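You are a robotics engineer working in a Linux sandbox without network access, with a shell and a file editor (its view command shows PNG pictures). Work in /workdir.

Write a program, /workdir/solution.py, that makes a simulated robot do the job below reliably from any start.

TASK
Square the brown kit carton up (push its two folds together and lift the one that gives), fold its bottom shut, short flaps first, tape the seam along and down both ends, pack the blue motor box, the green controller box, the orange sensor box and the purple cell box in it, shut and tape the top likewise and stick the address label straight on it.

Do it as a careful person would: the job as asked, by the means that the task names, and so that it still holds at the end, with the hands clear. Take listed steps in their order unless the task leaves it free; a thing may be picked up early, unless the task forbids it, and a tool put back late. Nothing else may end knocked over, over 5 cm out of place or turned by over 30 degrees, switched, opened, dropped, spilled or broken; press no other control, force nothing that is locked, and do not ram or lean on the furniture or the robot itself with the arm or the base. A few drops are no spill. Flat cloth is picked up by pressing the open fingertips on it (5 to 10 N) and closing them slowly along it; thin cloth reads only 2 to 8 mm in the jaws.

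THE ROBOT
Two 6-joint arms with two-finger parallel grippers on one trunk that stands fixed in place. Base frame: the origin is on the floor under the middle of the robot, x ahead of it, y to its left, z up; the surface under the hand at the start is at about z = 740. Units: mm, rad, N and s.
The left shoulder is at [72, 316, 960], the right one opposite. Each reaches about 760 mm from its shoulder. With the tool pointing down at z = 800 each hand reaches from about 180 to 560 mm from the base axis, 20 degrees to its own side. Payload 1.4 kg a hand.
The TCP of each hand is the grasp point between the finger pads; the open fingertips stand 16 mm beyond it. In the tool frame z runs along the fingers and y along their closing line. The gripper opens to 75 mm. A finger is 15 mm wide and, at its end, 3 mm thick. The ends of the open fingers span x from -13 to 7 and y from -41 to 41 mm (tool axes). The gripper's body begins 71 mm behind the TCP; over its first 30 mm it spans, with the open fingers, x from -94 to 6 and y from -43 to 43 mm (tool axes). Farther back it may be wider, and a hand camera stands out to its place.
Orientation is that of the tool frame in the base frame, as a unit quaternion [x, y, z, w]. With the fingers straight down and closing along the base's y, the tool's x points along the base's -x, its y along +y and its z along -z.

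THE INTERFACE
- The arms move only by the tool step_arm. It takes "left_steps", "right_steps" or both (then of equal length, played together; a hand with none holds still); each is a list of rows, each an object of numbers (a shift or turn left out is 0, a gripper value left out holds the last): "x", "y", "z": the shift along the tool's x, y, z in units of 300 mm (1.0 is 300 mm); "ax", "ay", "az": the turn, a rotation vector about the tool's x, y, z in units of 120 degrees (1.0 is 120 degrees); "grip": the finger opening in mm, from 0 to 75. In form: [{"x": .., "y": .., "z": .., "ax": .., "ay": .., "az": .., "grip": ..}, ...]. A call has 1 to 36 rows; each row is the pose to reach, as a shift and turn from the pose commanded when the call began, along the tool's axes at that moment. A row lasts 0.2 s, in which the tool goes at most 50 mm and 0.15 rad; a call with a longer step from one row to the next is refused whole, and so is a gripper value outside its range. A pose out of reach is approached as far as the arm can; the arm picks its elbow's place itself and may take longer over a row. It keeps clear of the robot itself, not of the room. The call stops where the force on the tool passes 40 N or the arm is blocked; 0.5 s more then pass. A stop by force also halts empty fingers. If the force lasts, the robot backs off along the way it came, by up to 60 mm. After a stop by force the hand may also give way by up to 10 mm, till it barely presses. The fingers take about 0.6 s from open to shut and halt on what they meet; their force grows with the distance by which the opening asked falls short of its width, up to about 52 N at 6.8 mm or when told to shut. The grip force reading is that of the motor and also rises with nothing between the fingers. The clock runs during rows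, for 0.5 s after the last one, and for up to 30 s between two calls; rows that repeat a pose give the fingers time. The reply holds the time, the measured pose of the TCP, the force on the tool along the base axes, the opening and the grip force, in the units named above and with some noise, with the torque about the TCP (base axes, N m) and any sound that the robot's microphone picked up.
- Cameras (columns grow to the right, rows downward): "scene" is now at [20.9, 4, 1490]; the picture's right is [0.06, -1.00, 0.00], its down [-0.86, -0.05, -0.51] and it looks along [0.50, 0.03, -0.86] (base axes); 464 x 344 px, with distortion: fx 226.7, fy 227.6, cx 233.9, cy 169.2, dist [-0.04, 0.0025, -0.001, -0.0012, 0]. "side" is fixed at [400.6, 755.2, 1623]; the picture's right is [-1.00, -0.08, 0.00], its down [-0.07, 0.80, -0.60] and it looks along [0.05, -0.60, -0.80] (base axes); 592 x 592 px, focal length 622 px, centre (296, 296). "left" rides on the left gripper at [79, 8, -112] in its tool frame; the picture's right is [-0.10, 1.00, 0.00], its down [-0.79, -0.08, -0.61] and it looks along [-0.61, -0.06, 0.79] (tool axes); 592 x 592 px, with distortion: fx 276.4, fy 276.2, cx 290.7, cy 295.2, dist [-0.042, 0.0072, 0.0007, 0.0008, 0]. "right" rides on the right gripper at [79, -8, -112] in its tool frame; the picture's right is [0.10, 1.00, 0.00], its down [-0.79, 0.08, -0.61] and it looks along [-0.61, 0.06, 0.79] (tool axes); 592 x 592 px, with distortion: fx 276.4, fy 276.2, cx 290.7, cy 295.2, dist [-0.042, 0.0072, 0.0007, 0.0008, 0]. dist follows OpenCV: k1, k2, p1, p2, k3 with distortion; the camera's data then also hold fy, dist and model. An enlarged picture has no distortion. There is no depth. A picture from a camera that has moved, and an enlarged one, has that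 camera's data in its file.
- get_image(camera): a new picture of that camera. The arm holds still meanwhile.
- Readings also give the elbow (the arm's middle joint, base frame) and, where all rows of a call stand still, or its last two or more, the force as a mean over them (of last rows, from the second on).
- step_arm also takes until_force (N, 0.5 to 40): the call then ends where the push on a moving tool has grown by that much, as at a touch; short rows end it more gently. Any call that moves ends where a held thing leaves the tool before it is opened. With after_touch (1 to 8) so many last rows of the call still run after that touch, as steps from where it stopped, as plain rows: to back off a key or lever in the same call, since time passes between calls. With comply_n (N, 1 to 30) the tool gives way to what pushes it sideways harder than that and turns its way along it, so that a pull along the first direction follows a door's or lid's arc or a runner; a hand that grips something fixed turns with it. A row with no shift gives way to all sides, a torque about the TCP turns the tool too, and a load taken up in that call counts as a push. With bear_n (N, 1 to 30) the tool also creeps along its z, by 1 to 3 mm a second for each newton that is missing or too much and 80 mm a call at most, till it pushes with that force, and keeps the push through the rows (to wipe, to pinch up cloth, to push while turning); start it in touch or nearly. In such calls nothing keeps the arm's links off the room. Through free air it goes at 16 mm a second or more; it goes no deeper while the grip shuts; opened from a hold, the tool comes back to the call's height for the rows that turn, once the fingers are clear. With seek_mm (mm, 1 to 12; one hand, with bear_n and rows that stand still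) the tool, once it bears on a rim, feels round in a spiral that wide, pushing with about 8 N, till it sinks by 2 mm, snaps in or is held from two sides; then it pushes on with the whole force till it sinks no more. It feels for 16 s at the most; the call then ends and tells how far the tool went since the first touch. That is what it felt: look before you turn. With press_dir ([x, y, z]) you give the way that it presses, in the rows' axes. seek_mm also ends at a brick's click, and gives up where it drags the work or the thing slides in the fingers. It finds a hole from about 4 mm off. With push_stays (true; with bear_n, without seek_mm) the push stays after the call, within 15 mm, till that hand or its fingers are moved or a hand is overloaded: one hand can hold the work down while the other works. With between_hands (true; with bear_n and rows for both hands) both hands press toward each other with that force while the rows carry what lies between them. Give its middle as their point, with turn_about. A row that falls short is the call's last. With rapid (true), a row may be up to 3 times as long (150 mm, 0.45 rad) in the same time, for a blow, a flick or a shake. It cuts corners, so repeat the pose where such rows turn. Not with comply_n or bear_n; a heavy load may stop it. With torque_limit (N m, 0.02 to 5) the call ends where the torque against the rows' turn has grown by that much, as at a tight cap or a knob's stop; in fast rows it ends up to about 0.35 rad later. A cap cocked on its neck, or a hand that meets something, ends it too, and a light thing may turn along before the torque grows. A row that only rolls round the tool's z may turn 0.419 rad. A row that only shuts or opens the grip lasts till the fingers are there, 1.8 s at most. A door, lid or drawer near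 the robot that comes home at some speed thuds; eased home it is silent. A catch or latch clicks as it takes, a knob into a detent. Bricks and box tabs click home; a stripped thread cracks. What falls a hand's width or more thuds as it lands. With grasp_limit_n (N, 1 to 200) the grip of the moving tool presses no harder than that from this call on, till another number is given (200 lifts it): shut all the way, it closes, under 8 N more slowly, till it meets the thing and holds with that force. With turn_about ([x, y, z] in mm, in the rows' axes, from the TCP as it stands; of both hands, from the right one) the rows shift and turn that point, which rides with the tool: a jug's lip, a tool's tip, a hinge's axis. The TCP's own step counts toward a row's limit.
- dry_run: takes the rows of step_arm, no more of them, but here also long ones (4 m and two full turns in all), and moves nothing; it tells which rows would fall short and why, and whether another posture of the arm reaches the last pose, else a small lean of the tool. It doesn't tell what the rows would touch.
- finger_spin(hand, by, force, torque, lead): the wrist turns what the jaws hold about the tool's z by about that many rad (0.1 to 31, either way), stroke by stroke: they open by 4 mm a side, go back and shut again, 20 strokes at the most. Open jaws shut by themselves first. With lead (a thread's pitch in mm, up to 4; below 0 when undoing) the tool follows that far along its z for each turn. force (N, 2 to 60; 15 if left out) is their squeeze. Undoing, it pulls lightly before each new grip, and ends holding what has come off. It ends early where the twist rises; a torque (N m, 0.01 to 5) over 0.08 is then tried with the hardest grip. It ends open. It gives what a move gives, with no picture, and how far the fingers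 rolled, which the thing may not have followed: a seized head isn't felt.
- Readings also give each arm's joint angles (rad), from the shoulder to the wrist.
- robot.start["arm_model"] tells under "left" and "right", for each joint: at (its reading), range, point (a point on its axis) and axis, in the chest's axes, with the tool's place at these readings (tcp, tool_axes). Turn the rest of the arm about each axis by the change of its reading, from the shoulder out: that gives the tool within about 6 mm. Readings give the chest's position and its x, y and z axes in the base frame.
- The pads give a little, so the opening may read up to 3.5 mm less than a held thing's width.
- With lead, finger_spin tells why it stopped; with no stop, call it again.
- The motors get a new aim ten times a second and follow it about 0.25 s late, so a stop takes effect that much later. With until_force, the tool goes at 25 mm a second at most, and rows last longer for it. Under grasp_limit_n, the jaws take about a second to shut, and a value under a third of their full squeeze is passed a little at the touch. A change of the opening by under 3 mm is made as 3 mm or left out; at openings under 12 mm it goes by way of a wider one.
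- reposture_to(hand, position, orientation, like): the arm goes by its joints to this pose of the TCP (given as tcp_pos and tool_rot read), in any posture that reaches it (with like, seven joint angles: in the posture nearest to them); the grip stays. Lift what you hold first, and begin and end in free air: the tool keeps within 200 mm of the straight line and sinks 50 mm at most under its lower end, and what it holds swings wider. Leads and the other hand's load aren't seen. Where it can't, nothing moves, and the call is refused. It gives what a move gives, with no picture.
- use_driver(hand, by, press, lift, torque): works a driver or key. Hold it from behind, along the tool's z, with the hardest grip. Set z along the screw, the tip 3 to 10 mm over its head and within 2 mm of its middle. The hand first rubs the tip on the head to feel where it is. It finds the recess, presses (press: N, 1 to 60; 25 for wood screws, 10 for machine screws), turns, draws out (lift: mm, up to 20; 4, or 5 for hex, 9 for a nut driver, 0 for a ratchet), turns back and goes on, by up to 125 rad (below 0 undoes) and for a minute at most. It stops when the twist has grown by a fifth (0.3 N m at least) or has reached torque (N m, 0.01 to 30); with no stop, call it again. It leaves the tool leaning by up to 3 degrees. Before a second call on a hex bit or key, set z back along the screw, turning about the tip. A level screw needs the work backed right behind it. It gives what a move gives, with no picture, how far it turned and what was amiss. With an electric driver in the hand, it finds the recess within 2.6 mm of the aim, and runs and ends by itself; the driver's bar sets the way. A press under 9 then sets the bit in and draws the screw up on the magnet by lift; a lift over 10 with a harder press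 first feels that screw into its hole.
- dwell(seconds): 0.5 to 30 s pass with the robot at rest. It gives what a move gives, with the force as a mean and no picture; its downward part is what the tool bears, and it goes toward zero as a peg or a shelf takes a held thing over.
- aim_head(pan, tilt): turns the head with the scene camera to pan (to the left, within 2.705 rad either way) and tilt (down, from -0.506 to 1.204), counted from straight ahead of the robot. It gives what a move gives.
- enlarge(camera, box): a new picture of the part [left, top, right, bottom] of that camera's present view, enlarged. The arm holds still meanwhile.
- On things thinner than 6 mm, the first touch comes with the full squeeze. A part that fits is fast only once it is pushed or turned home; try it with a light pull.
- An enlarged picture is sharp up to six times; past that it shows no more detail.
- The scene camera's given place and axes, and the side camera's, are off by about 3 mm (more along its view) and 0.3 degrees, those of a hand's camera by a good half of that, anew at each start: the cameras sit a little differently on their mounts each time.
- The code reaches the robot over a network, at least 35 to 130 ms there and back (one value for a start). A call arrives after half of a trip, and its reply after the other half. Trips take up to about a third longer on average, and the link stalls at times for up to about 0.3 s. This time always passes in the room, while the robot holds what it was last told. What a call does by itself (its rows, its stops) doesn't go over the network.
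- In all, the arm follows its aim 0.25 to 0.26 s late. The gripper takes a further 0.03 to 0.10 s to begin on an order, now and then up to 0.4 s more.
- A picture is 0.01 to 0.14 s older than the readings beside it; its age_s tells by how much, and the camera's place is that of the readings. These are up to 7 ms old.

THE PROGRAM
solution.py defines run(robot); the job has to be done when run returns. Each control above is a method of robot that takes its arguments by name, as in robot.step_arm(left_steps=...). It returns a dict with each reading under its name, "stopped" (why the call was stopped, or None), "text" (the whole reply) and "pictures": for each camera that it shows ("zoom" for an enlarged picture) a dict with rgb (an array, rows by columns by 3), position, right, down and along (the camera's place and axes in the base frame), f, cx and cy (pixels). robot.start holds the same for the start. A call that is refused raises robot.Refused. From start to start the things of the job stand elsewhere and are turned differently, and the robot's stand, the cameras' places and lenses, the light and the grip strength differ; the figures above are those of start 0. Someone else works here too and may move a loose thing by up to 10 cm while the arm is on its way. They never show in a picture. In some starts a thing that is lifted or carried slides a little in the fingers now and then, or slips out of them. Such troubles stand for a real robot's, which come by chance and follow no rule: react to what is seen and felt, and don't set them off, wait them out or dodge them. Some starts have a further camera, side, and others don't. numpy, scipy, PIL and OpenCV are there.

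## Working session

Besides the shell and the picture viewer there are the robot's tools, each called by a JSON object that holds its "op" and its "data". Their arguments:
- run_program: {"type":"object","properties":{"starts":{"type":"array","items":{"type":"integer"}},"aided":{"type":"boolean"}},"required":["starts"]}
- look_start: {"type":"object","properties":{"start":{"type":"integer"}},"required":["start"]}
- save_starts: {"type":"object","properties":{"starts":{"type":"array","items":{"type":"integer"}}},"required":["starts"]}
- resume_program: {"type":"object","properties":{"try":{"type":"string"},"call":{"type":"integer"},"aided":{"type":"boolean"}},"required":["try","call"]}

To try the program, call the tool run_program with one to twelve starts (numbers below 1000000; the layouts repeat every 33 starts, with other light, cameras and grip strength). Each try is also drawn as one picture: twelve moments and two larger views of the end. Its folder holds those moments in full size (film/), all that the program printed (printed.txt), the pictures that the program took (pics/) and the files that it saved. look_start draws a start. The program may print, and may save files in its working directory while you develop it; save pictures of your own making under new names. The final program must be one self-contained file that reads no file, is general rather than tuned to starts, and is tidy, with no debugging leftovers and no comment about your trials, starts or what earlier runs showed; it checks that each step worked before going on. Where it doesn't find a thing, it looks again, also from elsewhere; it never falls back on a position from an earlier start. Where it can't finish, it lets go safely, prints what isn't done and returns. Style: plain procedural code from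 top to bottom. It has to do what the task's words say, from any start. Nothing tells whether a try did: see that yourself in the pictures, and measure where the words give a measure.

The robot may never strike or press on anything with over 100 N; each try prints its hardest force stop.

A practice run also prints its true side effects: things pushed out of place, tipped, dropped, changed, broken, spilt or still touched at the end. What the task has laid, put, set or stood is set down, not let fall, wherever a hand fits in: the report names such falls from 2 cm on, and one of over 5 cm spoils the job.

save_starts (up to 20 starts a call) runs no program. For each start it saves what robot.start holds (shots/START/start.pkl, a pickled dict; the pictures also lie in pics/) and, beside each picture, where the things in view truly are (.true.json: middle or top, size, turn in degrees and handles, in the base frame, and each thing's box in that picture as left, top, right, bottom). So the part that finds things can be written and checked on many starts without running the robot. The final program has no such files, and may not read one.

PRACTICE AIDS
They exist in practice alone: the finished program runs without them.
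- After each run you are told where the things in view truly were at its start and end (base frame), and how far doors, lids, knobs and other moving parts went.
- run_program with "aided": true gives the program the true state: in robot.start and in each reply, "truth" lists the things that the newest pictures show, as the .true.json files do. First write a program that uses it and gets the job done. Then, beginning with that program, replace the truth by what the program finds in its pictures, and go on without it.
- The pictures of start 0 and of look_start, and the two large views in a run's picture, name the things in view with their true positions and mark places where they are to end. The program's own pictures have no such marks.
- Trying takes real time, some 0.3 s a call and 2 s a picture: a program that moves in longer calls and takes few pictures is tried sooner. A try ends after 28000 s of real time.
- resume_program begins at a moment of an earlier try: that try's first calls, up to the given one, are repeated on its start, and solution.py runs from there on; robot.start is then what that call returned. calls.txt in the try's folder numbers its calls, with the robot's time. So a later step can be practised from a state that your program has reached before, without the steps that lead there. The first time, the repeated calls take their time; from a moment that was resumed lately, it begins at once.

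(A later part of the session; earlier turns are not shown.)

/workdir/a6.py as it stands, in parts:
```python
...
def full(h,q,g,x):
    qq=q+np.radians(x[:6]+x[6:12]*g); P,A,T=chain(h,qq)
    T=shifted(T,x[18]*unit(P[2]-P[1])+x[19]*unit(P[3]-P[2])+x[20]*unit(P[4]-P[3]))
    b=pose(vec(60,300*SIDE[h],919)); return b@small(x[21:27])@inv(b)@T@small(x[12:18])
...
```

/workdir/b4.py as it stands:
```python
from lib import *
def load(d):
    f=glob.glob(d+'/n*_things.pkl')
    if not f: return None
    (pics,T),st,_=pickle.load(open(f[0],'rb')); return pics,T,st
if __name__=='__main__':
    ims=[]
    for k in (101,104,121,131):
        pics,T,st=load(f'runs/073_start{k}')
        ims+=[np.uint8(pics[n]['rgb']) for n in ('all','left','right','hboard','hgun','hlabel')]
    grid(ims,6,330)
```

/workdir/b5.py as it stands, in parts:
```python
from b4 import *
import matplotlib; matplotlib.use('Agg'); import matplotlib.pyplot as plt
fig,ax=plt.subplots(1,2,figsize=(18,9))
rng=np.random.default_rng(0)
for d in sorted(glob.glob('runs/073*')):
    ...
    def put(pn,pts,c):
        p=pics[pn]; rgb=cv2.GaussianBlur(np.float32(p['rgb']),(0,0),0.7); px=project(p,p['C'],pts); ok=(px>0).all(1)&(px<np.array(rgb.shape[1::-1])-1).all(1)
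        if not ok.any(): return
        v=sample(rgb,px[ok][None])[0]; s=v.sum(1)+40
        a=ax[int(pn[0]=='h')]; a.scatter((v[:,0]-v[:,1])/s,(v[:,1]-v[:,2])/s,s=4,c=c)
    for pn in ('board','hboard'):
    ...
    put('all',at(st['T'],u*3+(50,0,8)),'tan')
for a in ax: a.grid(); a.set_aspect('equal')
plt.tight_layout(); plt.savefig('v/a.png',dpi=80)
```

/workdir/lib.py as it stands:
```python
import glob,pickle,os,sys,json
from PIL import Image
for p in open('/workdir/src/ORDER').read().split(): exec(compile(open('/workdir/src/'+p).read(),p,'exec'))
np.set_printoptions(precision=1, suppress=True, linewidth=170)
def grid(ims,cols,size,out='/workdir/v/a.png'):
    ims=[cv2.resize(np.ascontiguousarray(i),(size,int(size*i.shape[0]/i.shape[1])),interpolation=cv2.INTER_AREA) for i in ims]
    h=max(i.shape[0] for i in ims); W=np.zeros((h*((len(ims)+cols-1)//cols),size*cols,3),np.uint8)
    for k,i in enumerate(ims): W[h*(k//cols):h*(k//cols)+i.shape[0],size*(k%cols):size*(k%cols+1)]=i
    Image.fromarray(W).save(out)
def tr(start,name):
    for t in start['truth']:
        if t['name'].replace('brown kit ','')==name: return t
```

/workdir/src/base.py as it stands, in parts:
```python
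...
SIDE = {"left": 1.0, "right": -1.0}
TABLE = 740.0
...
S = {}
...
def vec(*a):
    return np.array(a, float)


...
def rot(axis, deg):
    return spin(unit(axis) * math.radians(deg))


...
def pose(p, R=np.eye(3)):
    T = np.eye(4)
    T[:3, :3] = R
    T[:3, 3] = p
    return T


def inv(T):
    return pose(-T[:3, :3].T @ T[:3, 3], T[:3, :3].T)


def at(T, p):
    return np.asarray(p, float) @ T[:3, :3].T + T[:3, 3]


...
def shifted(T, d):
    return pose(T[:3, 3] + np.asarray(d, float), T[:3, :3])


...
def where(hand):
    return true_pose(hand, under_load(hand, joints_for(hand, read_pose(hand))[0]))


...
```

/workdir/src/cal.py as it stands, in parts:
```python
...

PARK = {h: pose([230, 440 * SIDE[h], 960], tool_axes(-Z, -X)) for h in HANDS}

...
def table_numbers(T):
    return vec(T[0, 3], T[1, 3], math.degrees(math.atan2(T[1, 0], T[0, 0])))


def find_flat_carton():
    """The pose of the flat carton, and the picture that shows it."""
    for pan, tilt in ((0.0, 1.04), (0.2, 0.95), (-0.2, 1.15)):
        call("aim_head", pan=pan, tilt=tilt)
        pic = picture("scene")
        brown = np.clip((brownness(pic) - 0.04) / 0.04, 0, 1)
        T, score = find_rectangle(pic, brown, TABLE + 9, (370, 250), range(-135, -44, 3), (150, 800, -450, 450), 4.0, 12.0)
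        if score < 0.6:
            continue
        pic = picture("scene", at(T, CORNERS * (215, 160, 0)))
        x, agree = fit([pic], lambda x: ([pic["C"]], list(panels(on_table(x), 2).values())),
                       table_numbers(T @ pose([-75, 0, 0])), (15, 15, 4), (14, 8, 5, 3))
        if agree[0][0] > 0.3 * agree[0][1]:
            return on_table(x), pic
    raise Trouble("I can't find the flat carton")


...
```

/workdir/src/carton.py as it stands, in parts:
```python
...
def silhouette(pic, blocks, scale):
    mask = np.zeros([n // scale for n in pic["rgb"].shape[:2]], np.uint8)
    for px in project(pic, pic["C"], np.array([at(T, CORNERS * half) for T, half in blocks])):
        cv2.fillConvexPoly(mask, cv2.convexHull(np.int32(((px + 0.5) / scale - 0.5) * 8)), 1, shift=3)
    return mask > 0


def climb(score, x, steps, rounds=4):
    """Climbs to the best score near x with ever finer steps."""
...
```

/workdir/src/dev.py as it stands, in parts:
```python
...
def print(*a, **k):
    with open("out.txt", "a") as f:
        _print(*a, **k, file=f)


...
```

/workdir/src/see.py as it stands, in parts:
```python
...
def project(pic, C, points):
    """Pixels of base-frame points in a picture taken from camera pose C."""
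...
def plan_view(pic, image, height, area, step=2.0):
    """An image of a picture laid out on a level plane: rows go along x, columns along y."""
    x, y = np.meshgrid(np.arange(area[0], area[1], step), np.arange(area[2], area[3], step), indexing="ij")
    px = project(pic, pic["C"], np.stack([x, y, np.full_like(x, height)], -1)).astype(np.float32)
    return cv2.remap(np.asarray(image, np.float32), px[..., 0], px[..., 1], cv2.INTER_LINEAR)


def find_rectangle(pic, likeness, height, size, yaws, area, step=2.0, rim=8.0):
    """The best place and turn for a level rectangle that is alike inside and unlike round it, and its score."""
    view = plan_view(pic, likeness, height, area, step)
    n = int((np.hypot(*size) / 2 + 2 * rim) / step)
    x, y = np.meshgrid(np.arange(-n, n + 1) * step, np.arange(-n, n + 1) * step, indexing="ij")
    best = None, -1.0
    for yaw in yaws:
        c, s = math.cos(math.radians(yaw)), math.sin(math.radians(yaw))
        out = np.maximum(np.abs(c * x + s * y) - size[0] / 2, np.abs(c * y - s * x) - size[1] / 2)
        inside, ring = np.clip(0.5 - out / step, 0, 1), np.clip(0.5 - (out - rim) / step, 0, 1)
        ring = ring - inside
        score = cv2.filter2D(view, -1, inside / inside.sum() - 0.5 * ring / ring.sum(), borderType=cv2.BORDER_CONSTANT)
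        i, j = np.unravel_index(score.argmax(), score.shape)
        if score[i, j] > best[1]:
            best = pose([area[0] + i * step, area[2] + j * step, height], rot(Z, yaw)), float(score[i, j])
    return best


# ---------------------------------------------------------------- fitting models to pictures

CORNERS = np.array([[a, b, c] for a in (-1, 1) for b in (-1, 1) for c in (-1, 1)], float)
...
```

View /workdir/v/a.png

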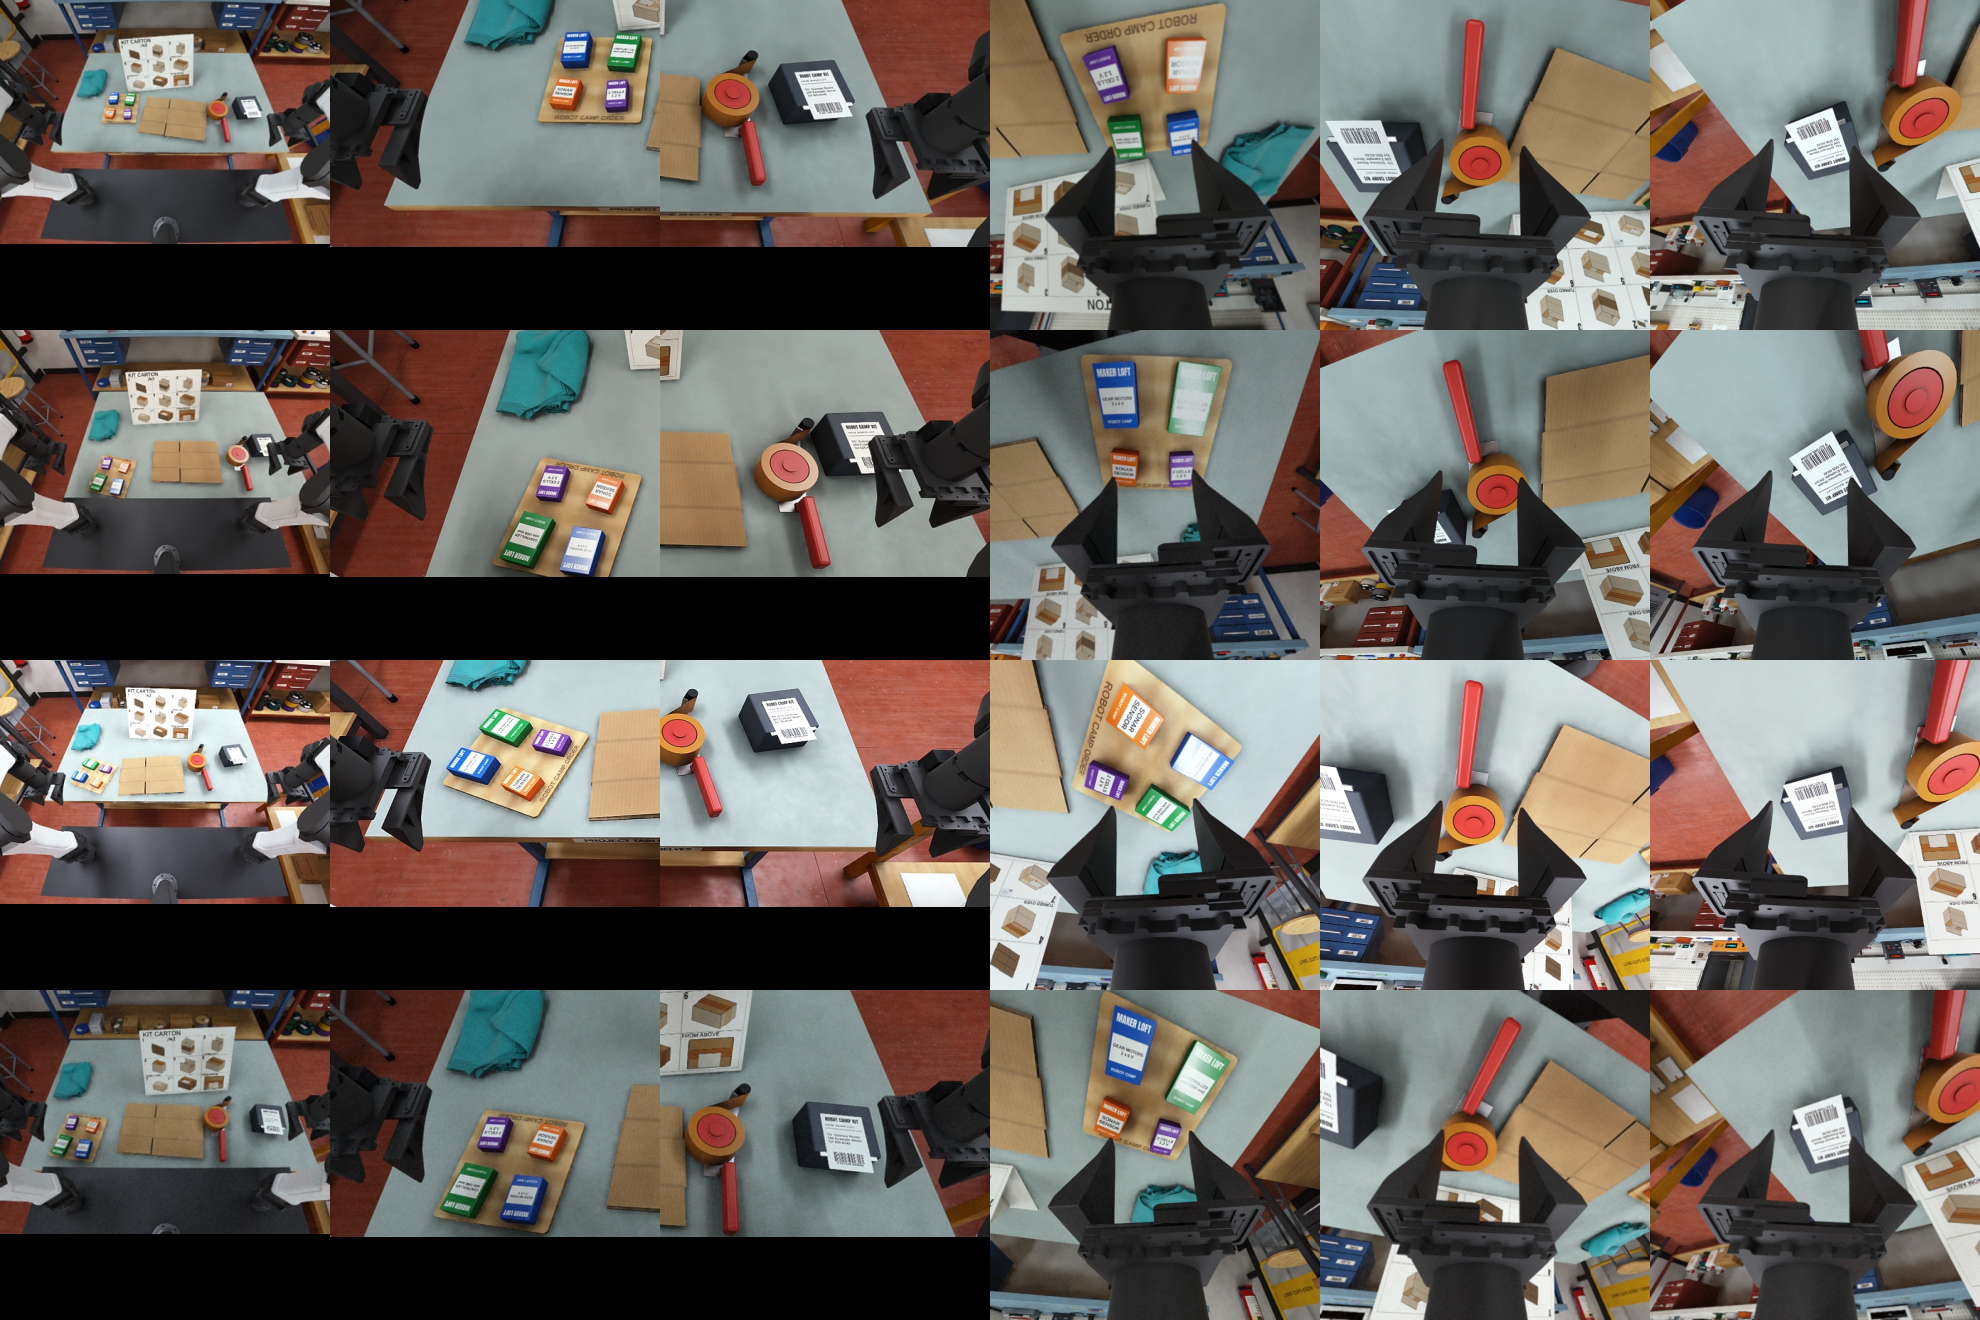

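```bash
cd /workdir && python3 - <<'E'
s=open('b5.py').read()
s=s.replace("import matplotlib; matplotlib.use('Agg'); import matplotlib.pyplot as plt\nfig,ax=plt.subplots(1,2,figsize=(18,9))\n","""from PIL import ImageColor
W=np.full((640,1280,3),255,np.uint8); xy=lambda a,b,k:(int(640*k+270+a*700),int(320-b*700))
for k in (0,1):
    for t in np.arange(-0.4,0.51,0.1):
        c=(0,0,0) if abs(t)<0.01 else (220,220,220); cv2.line(W,xy(t,-.45,k),xy(t,.45,k),c); cv2.line(W,xy(-.38,t,k),xy(.5,t,k),c)
""")
s=s.replace("a=ax[int(pn[0]=='h')]; a.scatter((v[:,0]-v[:,1])/s,(v[:,1]-v[:,2])/s,s=4,c=c)","[cv2.circle(W,xy(a,b,int(pn[0]=='h')),1,ImageColor.getrgb({'y':'gold','k':'black','c':'cyan'}.get(c,c)),-1) for a,b in zip((v[:,0]-v[:,1])/s,(v[:,1]-v[:,2])/s)]")
s=s[:s.index('for a in ax')]+"Image.fromarray(W).save('v/a.png')\n"
open('b5.py','w').write(s)
E
python3 b5.py
```

```text
101 [ 1.6 -4.   0. ] 102 [ 3.1 -1.9  0. ] 104 [ 1.  -1.8  0. ] 108 [ 2.2 -2.7  0. ] 109 [-0.3 -5.1  0. ] 117 [-1.3  6.4  0. ] 121 [4.8 0.1 0. ] 125 [-0.9  0.7  0. ] 126 [1.5 1.1 0. ] 127 [6.6 0.1 0. ] 131 [ 1.7 -2.9  0. ] 
```

View /workdir/v/a.png

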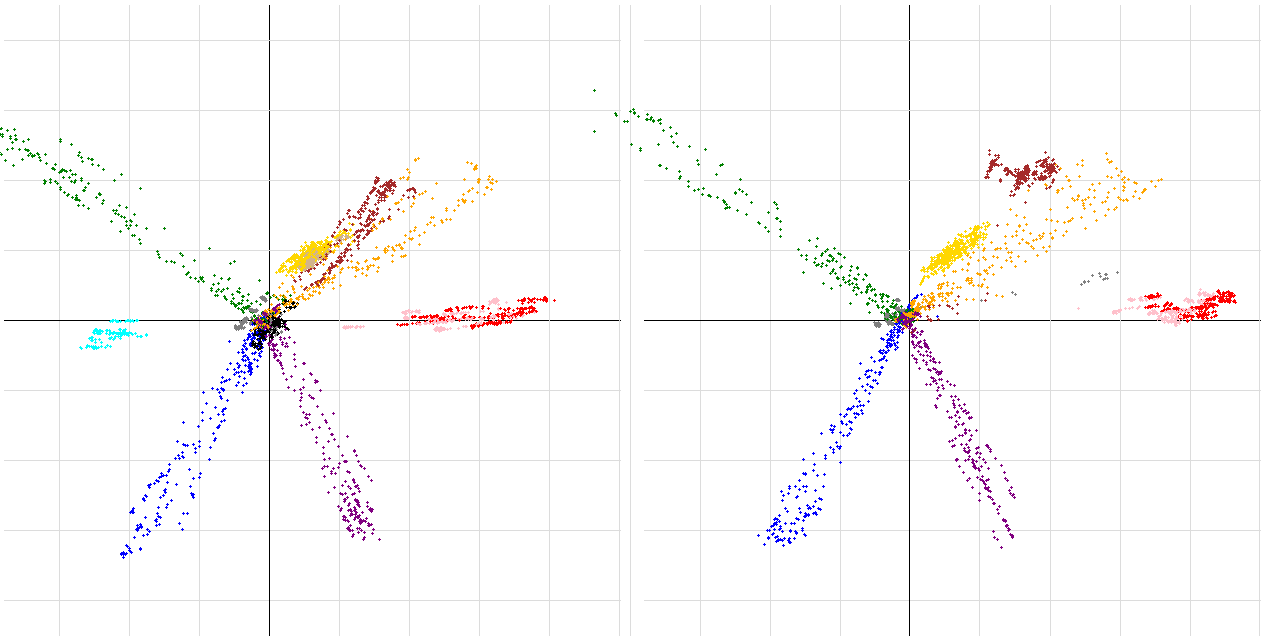

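```bash
cd /workdir && python3 - <<'E'
s=open('src/see.py').read()
a=s.index('def find_rectangle'); b=s.index('# ---------------------------------------------------------------- fitting models')
s=s[:a]+'''def find_shape(pic, likeness, height, shape, size, yaws, area, step=2.0, rim=8.0):
    """The best place and turn for a level shape that is alike inside and unlike round it, and its score.
    shape(x, y) tells how far outside a point lies; size is how far the shape reaches from its origin."""
    view = plan_view(pic, likeness, height, area, step)
    n = int((size + 2 * rim) / step)
    x, y = np.meshgrid(np.arange(-n, n + 1) * step, np.arange(-n, n + 1) * step, indexing="ij")
    best = None, -1.0
    for yaw in yaws:
        c, s = math.cos(math.radians(yaw)), math.sin(math.radians(yaw))
        out = shape(c * x + s * y, c * y - s * x)
        inside, ring = np.clip(0.5 - out / step, 0, 1), np.clip(0.5 - (out - rim) / step, 0, 1)
        ring = ring - inside
        score = cv2.filter2D(view, -1, inside / inside.sum() - 0.5 * ring / ring.sum(), borderType=cv2.BORDER_CONSTANT)
        i, j = np.unravel_index(score.argmax(), score.shape)
        if score[i, j] > best[1]:
            best = pose([area[0] + i * step, area[2] + j * step, height], rot(Z, yaw)), float(score[i, j])
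    return best


def oblong(half):
    return lambda x, y: np.maximum(np.abs(x) - half[0], np.abs(y) - half[1])


'''+s[b:]
open('src/see.py','w').write(s)
s=open('src/cal.py').read()
s=s.replace('find_rectangle(pic, brown, TABLE + 9, (370, 250), range','find_shape(pic, brown, TABLE + 9, oblong((185, 125)), 224, range')
s=s.replace('pose([230, 440 * SIDE[h], 960]','pose([190, 500 * SIDE[h], 985]')
open('src/cal.py','w').write(s)
E
cat > src/things.py <<'E'


# ---------------------------------------------------------------- finding the other things

BOXES = {"blue": (vec(37.5, 25, 14), 241, 24), "green": (vec(42.5, 27, 11), 146, 22),
         "orange": (vec(30, 22.5, 12), 32, 14), "purple": (vec(31, 20, 11), 293, 24)}
BOARD = TABLE + 8
LABEL, FEEDER = vec(57, 38, 0), (pose([26, 0, -37.5]), vec(59, 60, 37.5))
ROLL = vec(-107, 58.5, 0)


def colours(pic):
    """Hue in degrees, strength of colour and brightness of each pixel."""
    rgb = cv2.GaussianBlur(np.asarray(pic["rgb"], np.float32), (0, 0), 0.7)
    a, b = ((rgb[..., k] - rgb[..., k + 1]) / (rgb.sum(2) + 40) for k in (0, 1))
    return np.degrees(np.arctan2(b, a)), np.hypot(a, b), rgb.mean(2)


def hued(pic, hue, spread, least=0.06):
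    """1 where a picture has a hue, -1 where it has another, 0 where it is grey."""
    hues, strength, _ = colours(pic)
    return np.clip((spread - np.abs((hues - hue + 180) % 360 - 180)) / 3, -1, 1) * np.clip((strength - least) / 0.04 + 0.5, 0, 1)


def disc(centre, radius, heights):
    return np.array([centre + vec(radius * math.cos(a), radius * math.sin(a), z) for a in np.arange(24) * math.pi / 12 for z in heights])


def match(pic, T, parts):
    """Shifts and turns T on its level till the parts (corners, likeness), painted in order, cover what is most like them.
    Gives the pose and the mean likeness under the last part."""
    likeness = np.array([like for _, like in parts])

    def cover(x):
        canvas = np.zeros(likeness.shape[1:], np.uint8)
        for k, (corners, _) in enumerate(parts):
            px = project(pic, pic["C"], at(T @ pose([x[0], x[1], 0], rot(Z, x[2])), corners))
            cv2.fillConvexPoly(canvas, cv2.convexHull(np.int32(px * 8)), k + 1, shift=3)
        rows, columns = np.nonzero(canvas)
        return canvas[rows, columns], likeness[canvas[rows, columns] - 1, rows, columns]

    x = climb(lambda x: cover(x)[1].sum(), np.zeros(3), (4, 4, 4), 5)[0]
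    part, like = cover(x)
    return T @ pose([x[0], x[1], 0], rot(Z, x[2])), like[part == len(parts)].mean() if (part == len(parts)).any() else 0.0


def see_box(pic, area, name, floor=BOARD):
    """A box's pose (its middle, x along it) in an area of the table, or None."""
    half, hue, spread = BOXES[name]
    like, (_, strength, light) = hued(pic, hue, spread), colours(pic)
    T = find_shape(pic, np.maximum(like, 0), floor + 1.3 * half[2], oblong(half + 2), 55, range(0, 180, 10), area, 3.0)[0]
    pale = np.clip((0.06 - strength) / 0.03, 0, 1) * np.clip(light / 120, 0, 1)
    T = match(pic, shifted(T, -0.3 * half[2] * Z), [(CORNERS * half, like + 0.5 * pale)])[0]
    return T if like[silhouette(pic, [(T, half)], 1)].sum() > 0.2 * max(1, silhouette(pic, [(T, half)], 1).sum()) else None


def see_gun(pic, area):
    """The tape gun's pose, from its red core and handle, or None."""
    red = hued(pic, 1, 10, 0.1)

    def shape(x, y):
        return np.minimum(np.hypot(x, y) - 37, oblong((66, 13))(x + 127, y + 25))

    T, score = find_shape(pic, np.maximum(red, 0), TABLE + 50, shape, 200, range(-90, 150, 5), area, 4.0, 12.0)
    if score < 0.4:
        return None
    red -= 0.3 * (1 - np.abs(red)) * np.clip(colours(pic)[2] / 100, 0, 1)
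    T, like = match(pic, shifted(T, -21 * Z), [(CORNERS * (64.5, 11, 16.5) + (-127.5, -25, 0), red), (disc(0 * Z, 37.5, [26]), red)])
    return T @ pose(-ROLL) if like > 0.4 else None


def see_label(pic, area):
    """The pose of the label on its feeder, with x toward the feeder's back, or None."""
    _, strength, light = colours(pic)
    view = plan_view(pic, light, TABLE + 75, area, 4.0)
    dark, bright = np.percentile(view[view > 0], (2, 99))
    white = np.clip((light - dark) / (bright - dark) * 4 - 2, -1, 1) * (strength < 0.12)

    def shape(x, y):
        return np.where(x < -30, 100, oblong(LABEL)(x, y))

    T, score = find_shape(pic, (white + 1) / 2, TABLE + 75, shape, 70, range(-60, 61, 5), area, 3.0, 18.0)
    T, like = match(pic, T, [(at(FEEDER[0], CORNERS * FEEDER[1]), -white), (CORNERS * LABEL, white)])
    return T if score > 0.4 and like > 0.2 else None
E
echo "base.py clear.py see.py cal.py carton.py things.py square.py turn.py flaps.py tape.py" > src/ORDER
cat > b6.py <<'E'
from b4 import *
import time
ims=[]
def ov(p,sets):
    im=np.ascontiguousarray(np.uint8(p['rgb']))
    for pts in sets: cv2.polylines(im,[cv2.convexHull(np.int32(project(p,p['C'],pts)*8))],True,(0,255,0),1,cv2.LINE_AA,3)
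    return im
for d in sorted(glob.glob('runs/073*')):
    r=load(d)
    if not r: continue
    pics,T,st=r; S.update(st); tc=T['brown kit carton']; W=st['T']@inv(pose(vec(*tc['centre'][:2],740),rot(Z,table_numbers(st['T'])[2])))
    P=lambda n,a=0: W@pose(vec(*T[n]['centre']),rot(Z,T[n]['yaw']+a))
    def err(A,B,m=360):
        if A is None: return '    None    '
        e=table_numbers(A)-table_numbers(B); e[2]=(e[2]+m/2)%m-m/2; return '%3.0f %3.0f %4.1f'%tuple(e)
    t=time.time(); out=[]
    for pn in ('left','hboard'):
        F={n:see_box(pics[pn],(180,700,80,640),n) for n in BOXES}
        out.append(' |'.join(err(F[n],P(next(k for k in T if k.startswith(n)),90),180) for n in BOXES))
    G=P('red tape gun')@pose([141.5,-50.5,0]); L=P('address label',90)
    g=[see_gun(pics[pn],(250,750,-620,-80)) for pn in ('right','gun','hgun')]; l=[see_label(pics[pn],(300,720,-660,-280)) for pn in ('right','label','hlabel')]
    print(d[-3:],out[0],' G',' |'.join(err(x if x is None else x@pose(ROLL),G@pose(ROLL)) for x in g)); print('   ',out[1],' L',' |'.join(err(x,L) for x in l),'%.1f'%(time.time()-t))
    if d[-3:] in sys.argv:
        ims+=[ov(pics['hboard'],[at(F[n],CORNERS*BOXES[n][0]) for n in F if F[n] is not None])]
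        for x,pn in zip(g[1:],('gun','hgun')): ims.append(ov(pics[pn],[] if x is None else [at(x,disc(ROLL,37.5,[26])),at(x,CORNERS*(64.5,11,16.5)+(-234.5,33.5,0))]))
        for x,pn in zip(l[1:],('label','hlabel')): ims.append(ov(pics[pn],[] if x is None else [at(x,CORNERS*LABEL),at(x@FEEDER[0],CORNERS*FEEDER[1])]))
if ims: grid(ims,5,380)
E
python3 b6.py 104 121
```

```text
101   2  -1 -0.5 |  4   0  3.8 | -2  -2 -65.8 | -1   1  4.0  G   3   3  0.0 |  2   3  0.0 |  0   2  1.0
      1   3 -1.0 |  0   3 -1.5 | -2   3  0.5 | -1   4  0.0  L  -0   0  0.2 | -1   0 -0.8 | -4   2  0.0 3.1
102   0  -1  0.0 | -1  -2 -1.0 |  1   3 73.2 | -0   0 -6.0  G   1   1 -1.0 |  1   1 -1.0 |  3   2  0.0
      2  -2  1.0 |  2  -1  1.0 |  1  -1 -1.2 |  3   1 -0.5  L  -2   1  1.0 | -2   1  0.0 |  1   1  0.5 3.1
104  -1  -0 -1.2 | -0  -2 -2.2 | -0  -1 -68.5 | -1  -2 -0.2  G   3   2  0.0 |  3   3  0.5 |  1   6  2.0
      0   3 -0.5 |    None     | -1   4  1.0 |  1   3  2.0  L 223 -90 -2.0 | 77 -107 -84.5 | -2   1  0.8 3.5
108  -1   0  0.0 |  0  -1  3.5 | -8 -10 88.0 |  3   1  1.0  G   2  -1  0.0 |  3   2  0.0 |  1  -3 -1.0
     -2   1 -0.2 | -1   2  0.0 | -6   5 75.0 |  2   3 -1.0  L  -1   1 -2.0 | -0   0 -0.5 |140 -41 -22.2 2.6
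109   1   1  1.5 |  3   0 -0.8 |  0   0 -65.8 |  3  -1  3.5  G   2   2 -1.0 |  2   4  0.0 |  3  -1 -0.5
      3  -0 -0.8 |    None     |  2  -0  0.0 |  7  -0  2.0  L  -1   1  0.0 | -1   1  0.0 | -2  -2  0.0 2.1
117  -2  -1  0.0 |  1   4  3.0 | -4  -1  2.5 | -2   2 -6.5  G   6   2  0.0 |  5   3  0.2 |  2   4  1.5
     -2   1  0.2 | -1   2  0.0 | -2   1  2.0 |  3   1 -2.0  L   3   2  0.8 |  4   1  1.0 |140 -47 52.0 1.9
121   1   2  0.0 |  3   2  0.2 |-123 -226 24.0 |  0  -1 -3.0  G   1   4  0.2 | -0   3 -0.5 | -0   2  0.0
     20  51 -61.0 |  1   2 -1.0 | -3  -0  1.0 | -2  -1  0.2  L  -4   1  1.0 | -3   1 -0.2 | -6   0  1.0 1.9
125   0   1 -0.5 | -0  -1  0.5 | -2  -2 -0.2 | -2  -0  2.0  G   3   3  0.5 |  2   4  1.2 |  5   2  1.0
      9  -1  0.0 |  7  -3  0.2 |  7  -1 -0.8 |    None      L   0   1  1.0 |  0   0  0.5 |  1   0  1.0 2.1
126  -0  -0 -1.0 | -1  -1 -0.8 |  1   1 -65.0 |  1   0  1.0  G   0   1 -0.5 |  2   1 -0.5 |  1   0  0.0
     -2   1 -1.0 | -0   3  0.0 | -2   1 -2.0 |  2   1 -0.5  L  -2   0  0.5 | -1   1  0.0 | -3   0 -0.2 2.0
127  -1  -2 -0.0 | -1  -0 -1.0 | -2  -3  1.5 | -2  -2 -3.3  G   3   3  0.0 |  3   2  0.0 |  4   2  0.5
     -4   2  1.0 | -3   3  0.8 | -5   1 -0.0 | -3   1  2.0  L   2   1  0.0 |  2   1  0.0 |  2   0  0.0 2.0
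131  -0  -0 -0.5 | -1   0 -3.0 | -1  -1 -62.5 |  1  -0  0.5  G   3   1  0.0 |  2   2  0.0 |  3   4  1.5
     -2   1 -1.0 | -1   0 -1.0 | -9   5 61.2 |  1   1  0.8  L  -1   0  0.8 | -1   0  0.5 | -4   2  0.2 2.0
```

View /workdir/v/a.png

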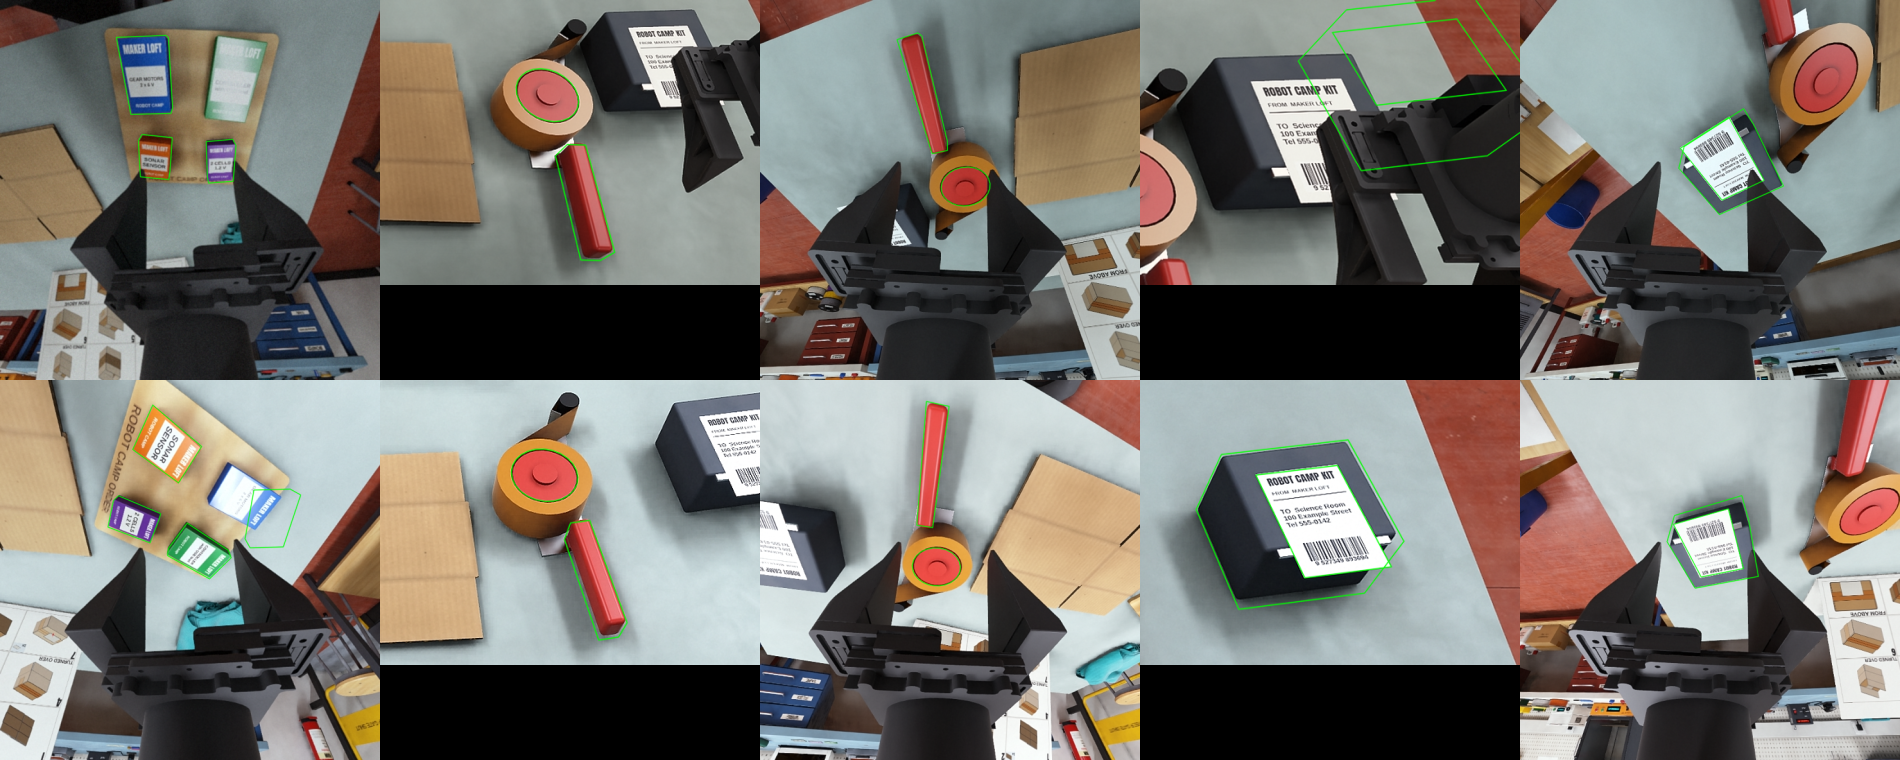

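```bash
cd /workdir && python3 - <<'E'
s=open('src/things.py').read()
a=s.index('def match('); b=s.index('def see_gun')
s=s[:a]+'''def match(pic, guesses, parts):
    """Shifts and turns level poses till the parts (corners, likeness), painted in order, cover what is most like them.
    Gives the best pose, and the pixels under the last part."""
    likeness = np.array([like for _, like in parts])
    canvas = np.zeros(likeness.shape[1:], np.uint8)

    def score(T):
        canvas[:] = 0
        for k, (corners, _) in enumerate(parts):
            cv2.fillConvexPoly(canvas, cv2.convexHull(np.int32(project(pic, pic["C"], at(T, corners)) * 8)), k + 1, shift=3)
        x, y, w, h = cv2.boundingRect(canvas)
        return sum(like[y:y + h, x:x + w][canvas[y:y + h, x:x + w] == k + 1].sum() for k, like in enumerate(likeness))

    def best_near(T):
        x = climb(lambda x: score(T @ pose([x[0], x[1], 0], rot(Z, x[2]))), np.zeros(3), (4, 4, 6), 5)[0]
        return T @ pose([x[0], x[1], 0], rot(Z, x[2]))

    T = max(map(best_near, guesses), key=score)
    score(T)
    return T, canvas == len(parts)


def share_of(likeness, pixels):
    return likeness[pixels].sum() / max(1, pixels.sum())


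def round_about(T, span):
    return T[0, 3] - span, T[0, 3] + span, T[1, 3] - span, T[1, 3] + span


def see_box(pic, area, name, floor=BOARD):
    """A box's pose (its middle, x along it) in an area of the table, or None."""
    half, hue, spread = BOXES[name]
    like, (_, strength, light) = hued(pic, hue, spread, 0.05), colours(pic)
    pale = np.clip((0.05 - strength) / 0.02, 0, 1) * np.clip(light / 120, 0, 1)
    T = find_shape(pic, np.maximum(like, 0) * np.clip(strength / 0.15, 0.5, 1), floor + half[2], oblong(half + 2), 55, range(0, 180, 15), area, 3.0)[0]
    wood = cv2.dilate(np.float32(like < -0.5), np.ones((41, 41)))
    T, inside = match(pic, [T @ pose(0 * Z, rot(Z, a)) for a in (0, 45, 90, 135)], [(CORNERS * half, like + 0.4 * pale * wood)])
    return T if share_of(like, inside) > 0.15 else None


'''+s[b:]
s=s.replace('''    T, like = match(pic, shifted(T, -21 * Z), [(CORNERS * (64.5, 11, 16.5) + (-127.5, -25, 0), red), (disc(0 * Z, 37.5, [26]), red)])
    return T @ pose(-ROLL) if like > 0.4 else None''','''    T, core = match(pic, [shifted(T, -21 * Z)], [(CORNERS * (64.5, 10, 15.5) + (-127.5, -25, 0), red), (disc(0 * Z, 36.5, [27.5]), red)])
    return T @ pose(-ROLL) if share_of(red, core) > 0.4 else None''')
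s=s.replace('''    T, like = match(pic, T, [(at(FEEDER[0], CORNERS * FEEDER[1]), -white), (CORNERS * LABEL, white)])
    return T if score > 0.4 and like > 0.2 else None''','''    T, paper = match(pic, [T], [(at(FEEDER[0], CORNERS * (FEEDER[1] - (4, 4, 0))), -white), (CORNERS * LABEL, white)])
    feeder = silhouette(pic, [(T @ FEEDER[0], FEEDER[1])], 1) & ~paper
    return T if score > 0.4 and share_of(white, paper) > 0.2 and share_of(white, feeder) < -0.3 else None''')
open('src/things.py','w').write(s)
s=open('b6.py').read()
s=s.replace("see_box(pics[pn],(180,700,80,640),n)","see_box(pics[pn],(180,700,80,640) if pn!='hboard' else round_about(P(next(k for k in T if k.startswith(n))),130),n)").replace("for pn in ('left','hboard')","for pn in ('left','board','hboard')").replace("print('   ',out[1],' L'","print('   ',out[1]); print('   ',out[2],' L'")
s=s.replace("see_label(pics[pn],(300,720,-660,-280))","see_label(pics[pn],(300,720,-660,-280) if pn=='right' else round_about(L,120))")
open('b6.py','w').write(s)
E
python3 b6.py 104 121
```

```text
101   2  -0  2.1 |  4   0  3.5 | -1  -1  1.0 |  1   1  5.0  G  -0   3  0.5 |  0   4  1.6 | -2   3  1.0
      0  -1  1.4 |  1   0  2.0 | -2  -1  0.6 | -0   1  2.0
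      1   3 -0.5 |  1   3 -0.6 | -2   3 -0.1 | -1   2 -1.0  L   0  -0 -1.0 |  0   0 -1.0 | -5   1 -1.0 2.0
102  -0  -1  0.6 | -1  -2 -1.0 | -2  -1  1.0 | -0  -1 -5.5  G   0  -0 -0.9 |  0   1 -0.5 |  1   3  0.4
      0  -1 -0.5 |  1  -1 -1.0 | -2  -1  1.4 | -0  -1 -3.2
      2  -2  0.2 |  2  -1 -0.2 |  1  -1 -1.3 |  3  -1 -1.0  L  -2   1  1.0 | -1   1 -0.1 |  1   1  1.0 1.8
104  -1  -1 -0.6 | -1  -3  0.0 | -3  -2 -0.6 |  1  -3  0.0  G   1   1  0.0 |  0   3  1.5 | -1   6  2.0
      0  -0 -1.0 | -0  -2  0.0 | -1  -1  0.1 | -0  -1  3.0
      0   3 -0.2 |  0   2  0.0 | -1   3  0.5 |  1   3  0.8  L     None     |    None     | -1   1  0.4 1.9
108  -1  -0  0.5 |  1  -2  1.5 | -9 -10 89.0 |  3   1  3.0  G   1  -0 -0.5 |  0   2  1.0 |  1  -3 -0.9
     -1  -1  0.5 | -0  -1  1.5 |    None     |  1  -0  0.8
     -2   1  0.5 | -1   2  0.0 | -2   3 -0.6 |  2   3  0.4  L  -0   1 -0.6 |  0   0 -0.6 |    None     1.8
109   2   1 -3.0 |  3  -2  1.0 | -1  -0  0.0 |  2   0  6.2  G   1   2 -0.1 | -0   3  0.2 |  4  -4 -2.0
      1   0  0.0 |  1  -0 -2.0 | -0  -0  0.8 |  1   0  4.8
      3  -0 -0.8 |  5  -0 -1.2 |  2  -0  0.0 |  7  -1  0.6  L  -0   1  0.0 | -0   0  0.0 | -1  -2  0.0 1.8
117  -2  -0  0.1 | -0   2 -0.0 | -4  -1  2.0 | -2   2 -6.0  G   4   3  1.2 |  4   5  2.0 |  0   2  1.0
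     -2  -0  0.5 | -2   1  0.8 | -3  -1  0.9 | -2   1 -1.5
     -2   1  0.1 |  0   3  0.0 | -1   1  0.1 |  2   1 -0.8  L   5   2  0.5 |  4   1  0.9 | -1   1  1.2 1.8
121   1   2 -0.2 |  2   3 -0.0 |-122 -219 26.0 |  1  -1 -3.0  G  -1   2 -0.1 | -2   3  0.6 | -3   2  0.4
      1   1 -0.2 |  1   2 -1.1 | -1  -1  0.5 |  0  -0 -3.0
     -2   3  0.5 |  0   2 -0.0 | -3  -0 -0.2 | -2  -1 -1.1  L  -2   1  1.8 | -2   1 -0.1 | -6   0  0.2 1.8
125  -0   1 -1.4 | -2  -1  4.5 | -2  -2  0.1 | -1  -0  3.8  G   1   3  1.0 |  1   3  1.0 |  3   2  1.1
     -1   0 -1.0 | -2  -1  0.8 | -2  -2  0.5 | -1  -1  1.5
     10  -2 -0.6 |  7  -2  0.0 |  7  -1 -0.6 |  6   0 -1.5  L   1   0  1.0 |  1   0  0.6 |  2   0  0.6 1.8
126  -0   0 -0.2 | -0  -0 -3.4 | -2  -0 -0.6 |  1   0 -1.1  G   1   2  0.2 | -0   3  0.6 | -0   1  0.0
     -0  -0  0.1 |  0  -1 -0.0 | -1   0 -1.0 |  1  -1  1.5
     -2   1 -0.6 | -0   2 -1.1 | -2   1 -0.6 |  1   1 -0.8  L  -2  -0  0.2 | -1   1 -0.1 | -3  -0 -0.5 1.7
127  -2  -3  1.5 | -2   0 -2.0 | -3  -3  1.1 | -2  -3 -2.0  G   2   4  1.6 |  2   4  1.8 |  3  -0 -0.1
     -3  -2 -0.0 | -2  -0 -1.3 | -3  -3  0.4 | -2  -2  0.2
     -4   2  0.8 | -3   3  1.4 | -5   1  0.7 | -3   2  1.0  L   3   0 -0.2 |  3   0 -0.2 |  1  -0 -0.6 2.0
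131  -0   0 -1.0 | -0  -1 -0.0 | -1   0 -0.2 |  1  -0  2.6  G   1   1  0.4 |  0   2  0.4 |  1   4  1.6
     -1  -0  0.1 | -1   0 -2.3 | -1   0 -0.6 | -1   0  3.0
     -2   1 -0.6 | -1   2 -0.8 | -3   1 -1.0 |  1   0  1.5  L  -1   0  0.5 | -1   0  0.1 | -3   1 -1.0 2.1
```

```bash
cd /workdir && cat > b7.py <<'E'
from b4 import *
ims=[]
for k in (108,121,101):
    pics,T,st=load(f'runs/073_start{k}'); p=pics['board']; h,s,l=colours(p)
    ims+=[np.uint8(p['rgb']),np.uint8(np.dstack([(hued(p,32,14,0.05)+1)*127]*3)),np.uint8(np.dstack([np.clip(h*3,0,255)]*3))]
for d in sorted(glob.glob('runs/073*')):
    r=load(d)
    if not r: continue
    pics,T,st=r; S.update(st); out=[]
    for pn in ('board','hboard'):
        p=pics[pn]; h,s,l=colours(p); t=T['orange sensor box']; m=silhouette(p,[(pose(t['centre'],rot(Z,t['yaw'])),vec(*t['size'])/2-5)],1)&(s>0.08)
        t=T['order board']; b=silhouette(p,[(pose(t['centre'],rot(Z,t['yaw'])),vec(6,90,1)),(pose(t['centre'],rot(Z,t['yaw'])),vec(90,6,1))],1)
        out.append(f"orange h {np.percentile(h[m],(10,50,90)).round()} s {np.percentile(s[m]*100,(10,50,90)).round()} board h {np.percentile(h[b],(5,50)).round()} s {np.percentile(s[b]*100,(50,95)).round()}")
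    print(d[-3:],' || '.join(out))
grid(ims,3,400)
E
python3 b7.py
```

```text
101 orange h [23. 33. 34.] s [15. 33. 40.] board h [33. 57.] s [12. 25.] || orange h [31. 32. 33.] s [ 9. 12. 19.] board h [55. 58.] s [12. 14.]
102 orange h [19. 29. 32.] s [15. 37. 43.] board h [46. 52.] s [13. 33.] || orange h [19. 28. 37.] s [13. 26. 42.] board h [45. 50.] s [13. 16.]
104 orange h [24. 28. 31.] s [ 9. 15. 32.] board h [47. 51.] s [13. 14.] || orange h [22. 28. 31.] s [11. 30. 38.] board h [47. 56.] s [11. 14.]
108 orange h [20. 46. 48.] s [14. 30. 39.] board h [-125.   71.] s [ 9. 36.] || orange h [22. 42. 46.] s [12. 30. 40.] board h [52. 65.] s [ 9. 12.]
109 orange h [25. 29. 32.] s [11. 20. 30.] board h [44. 49.] s [16. 18.] || orange h [21. 29. 32.] s [12. 36. 41.] board h [46. 55.] s [15. 19.]
117 orange h [22. 39. 44.] s [15. 27. 42.] board h [-123.   61.] s [12. 17.] || orange h [33. 36. 40.] s [13. 31. 37.] board h [51. 58.] s [12. 14.]
121 orange h [21. 40. 45.] s [15. 25. 40.] board h [-42.  58.] s [10. 24.] || orange h [39. 42. 46.] s [11. 20. 29.] board h [51. 57.] s [ 9. 12.]
125 orange h [21. 35. 38.] s [16. 36. 42.] board h [55. 60.] s [12. 13.] || orange h [21. 30. 42.] s [13. 26. 42.] board h [48. 51.] s [15. 18.]
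126 orange h [23. 25. 29.] s [12. 20. 39.] board h [47. 54.] s [11. 12.] || orange h [28. 33. 38.] s [12. 32. 37.] board h [52. 62.] s [10. 13.]
127 orange h [24. 30. 33.] s [15. 30. 39.] board h [34. 58.] s [11. 17.] || orange h [34. 35. 38.] s [11. 26. 34.] board h [54. 60.] s [10. 14.]
131 orange h [23. 29. 31.] s [14. 28. 39.] board h [49. 54.] s [12. 14.] || orange h [24. 30. 32.] s [12. 34. 40.] board h [48. 54.] s [13. 16.]
```

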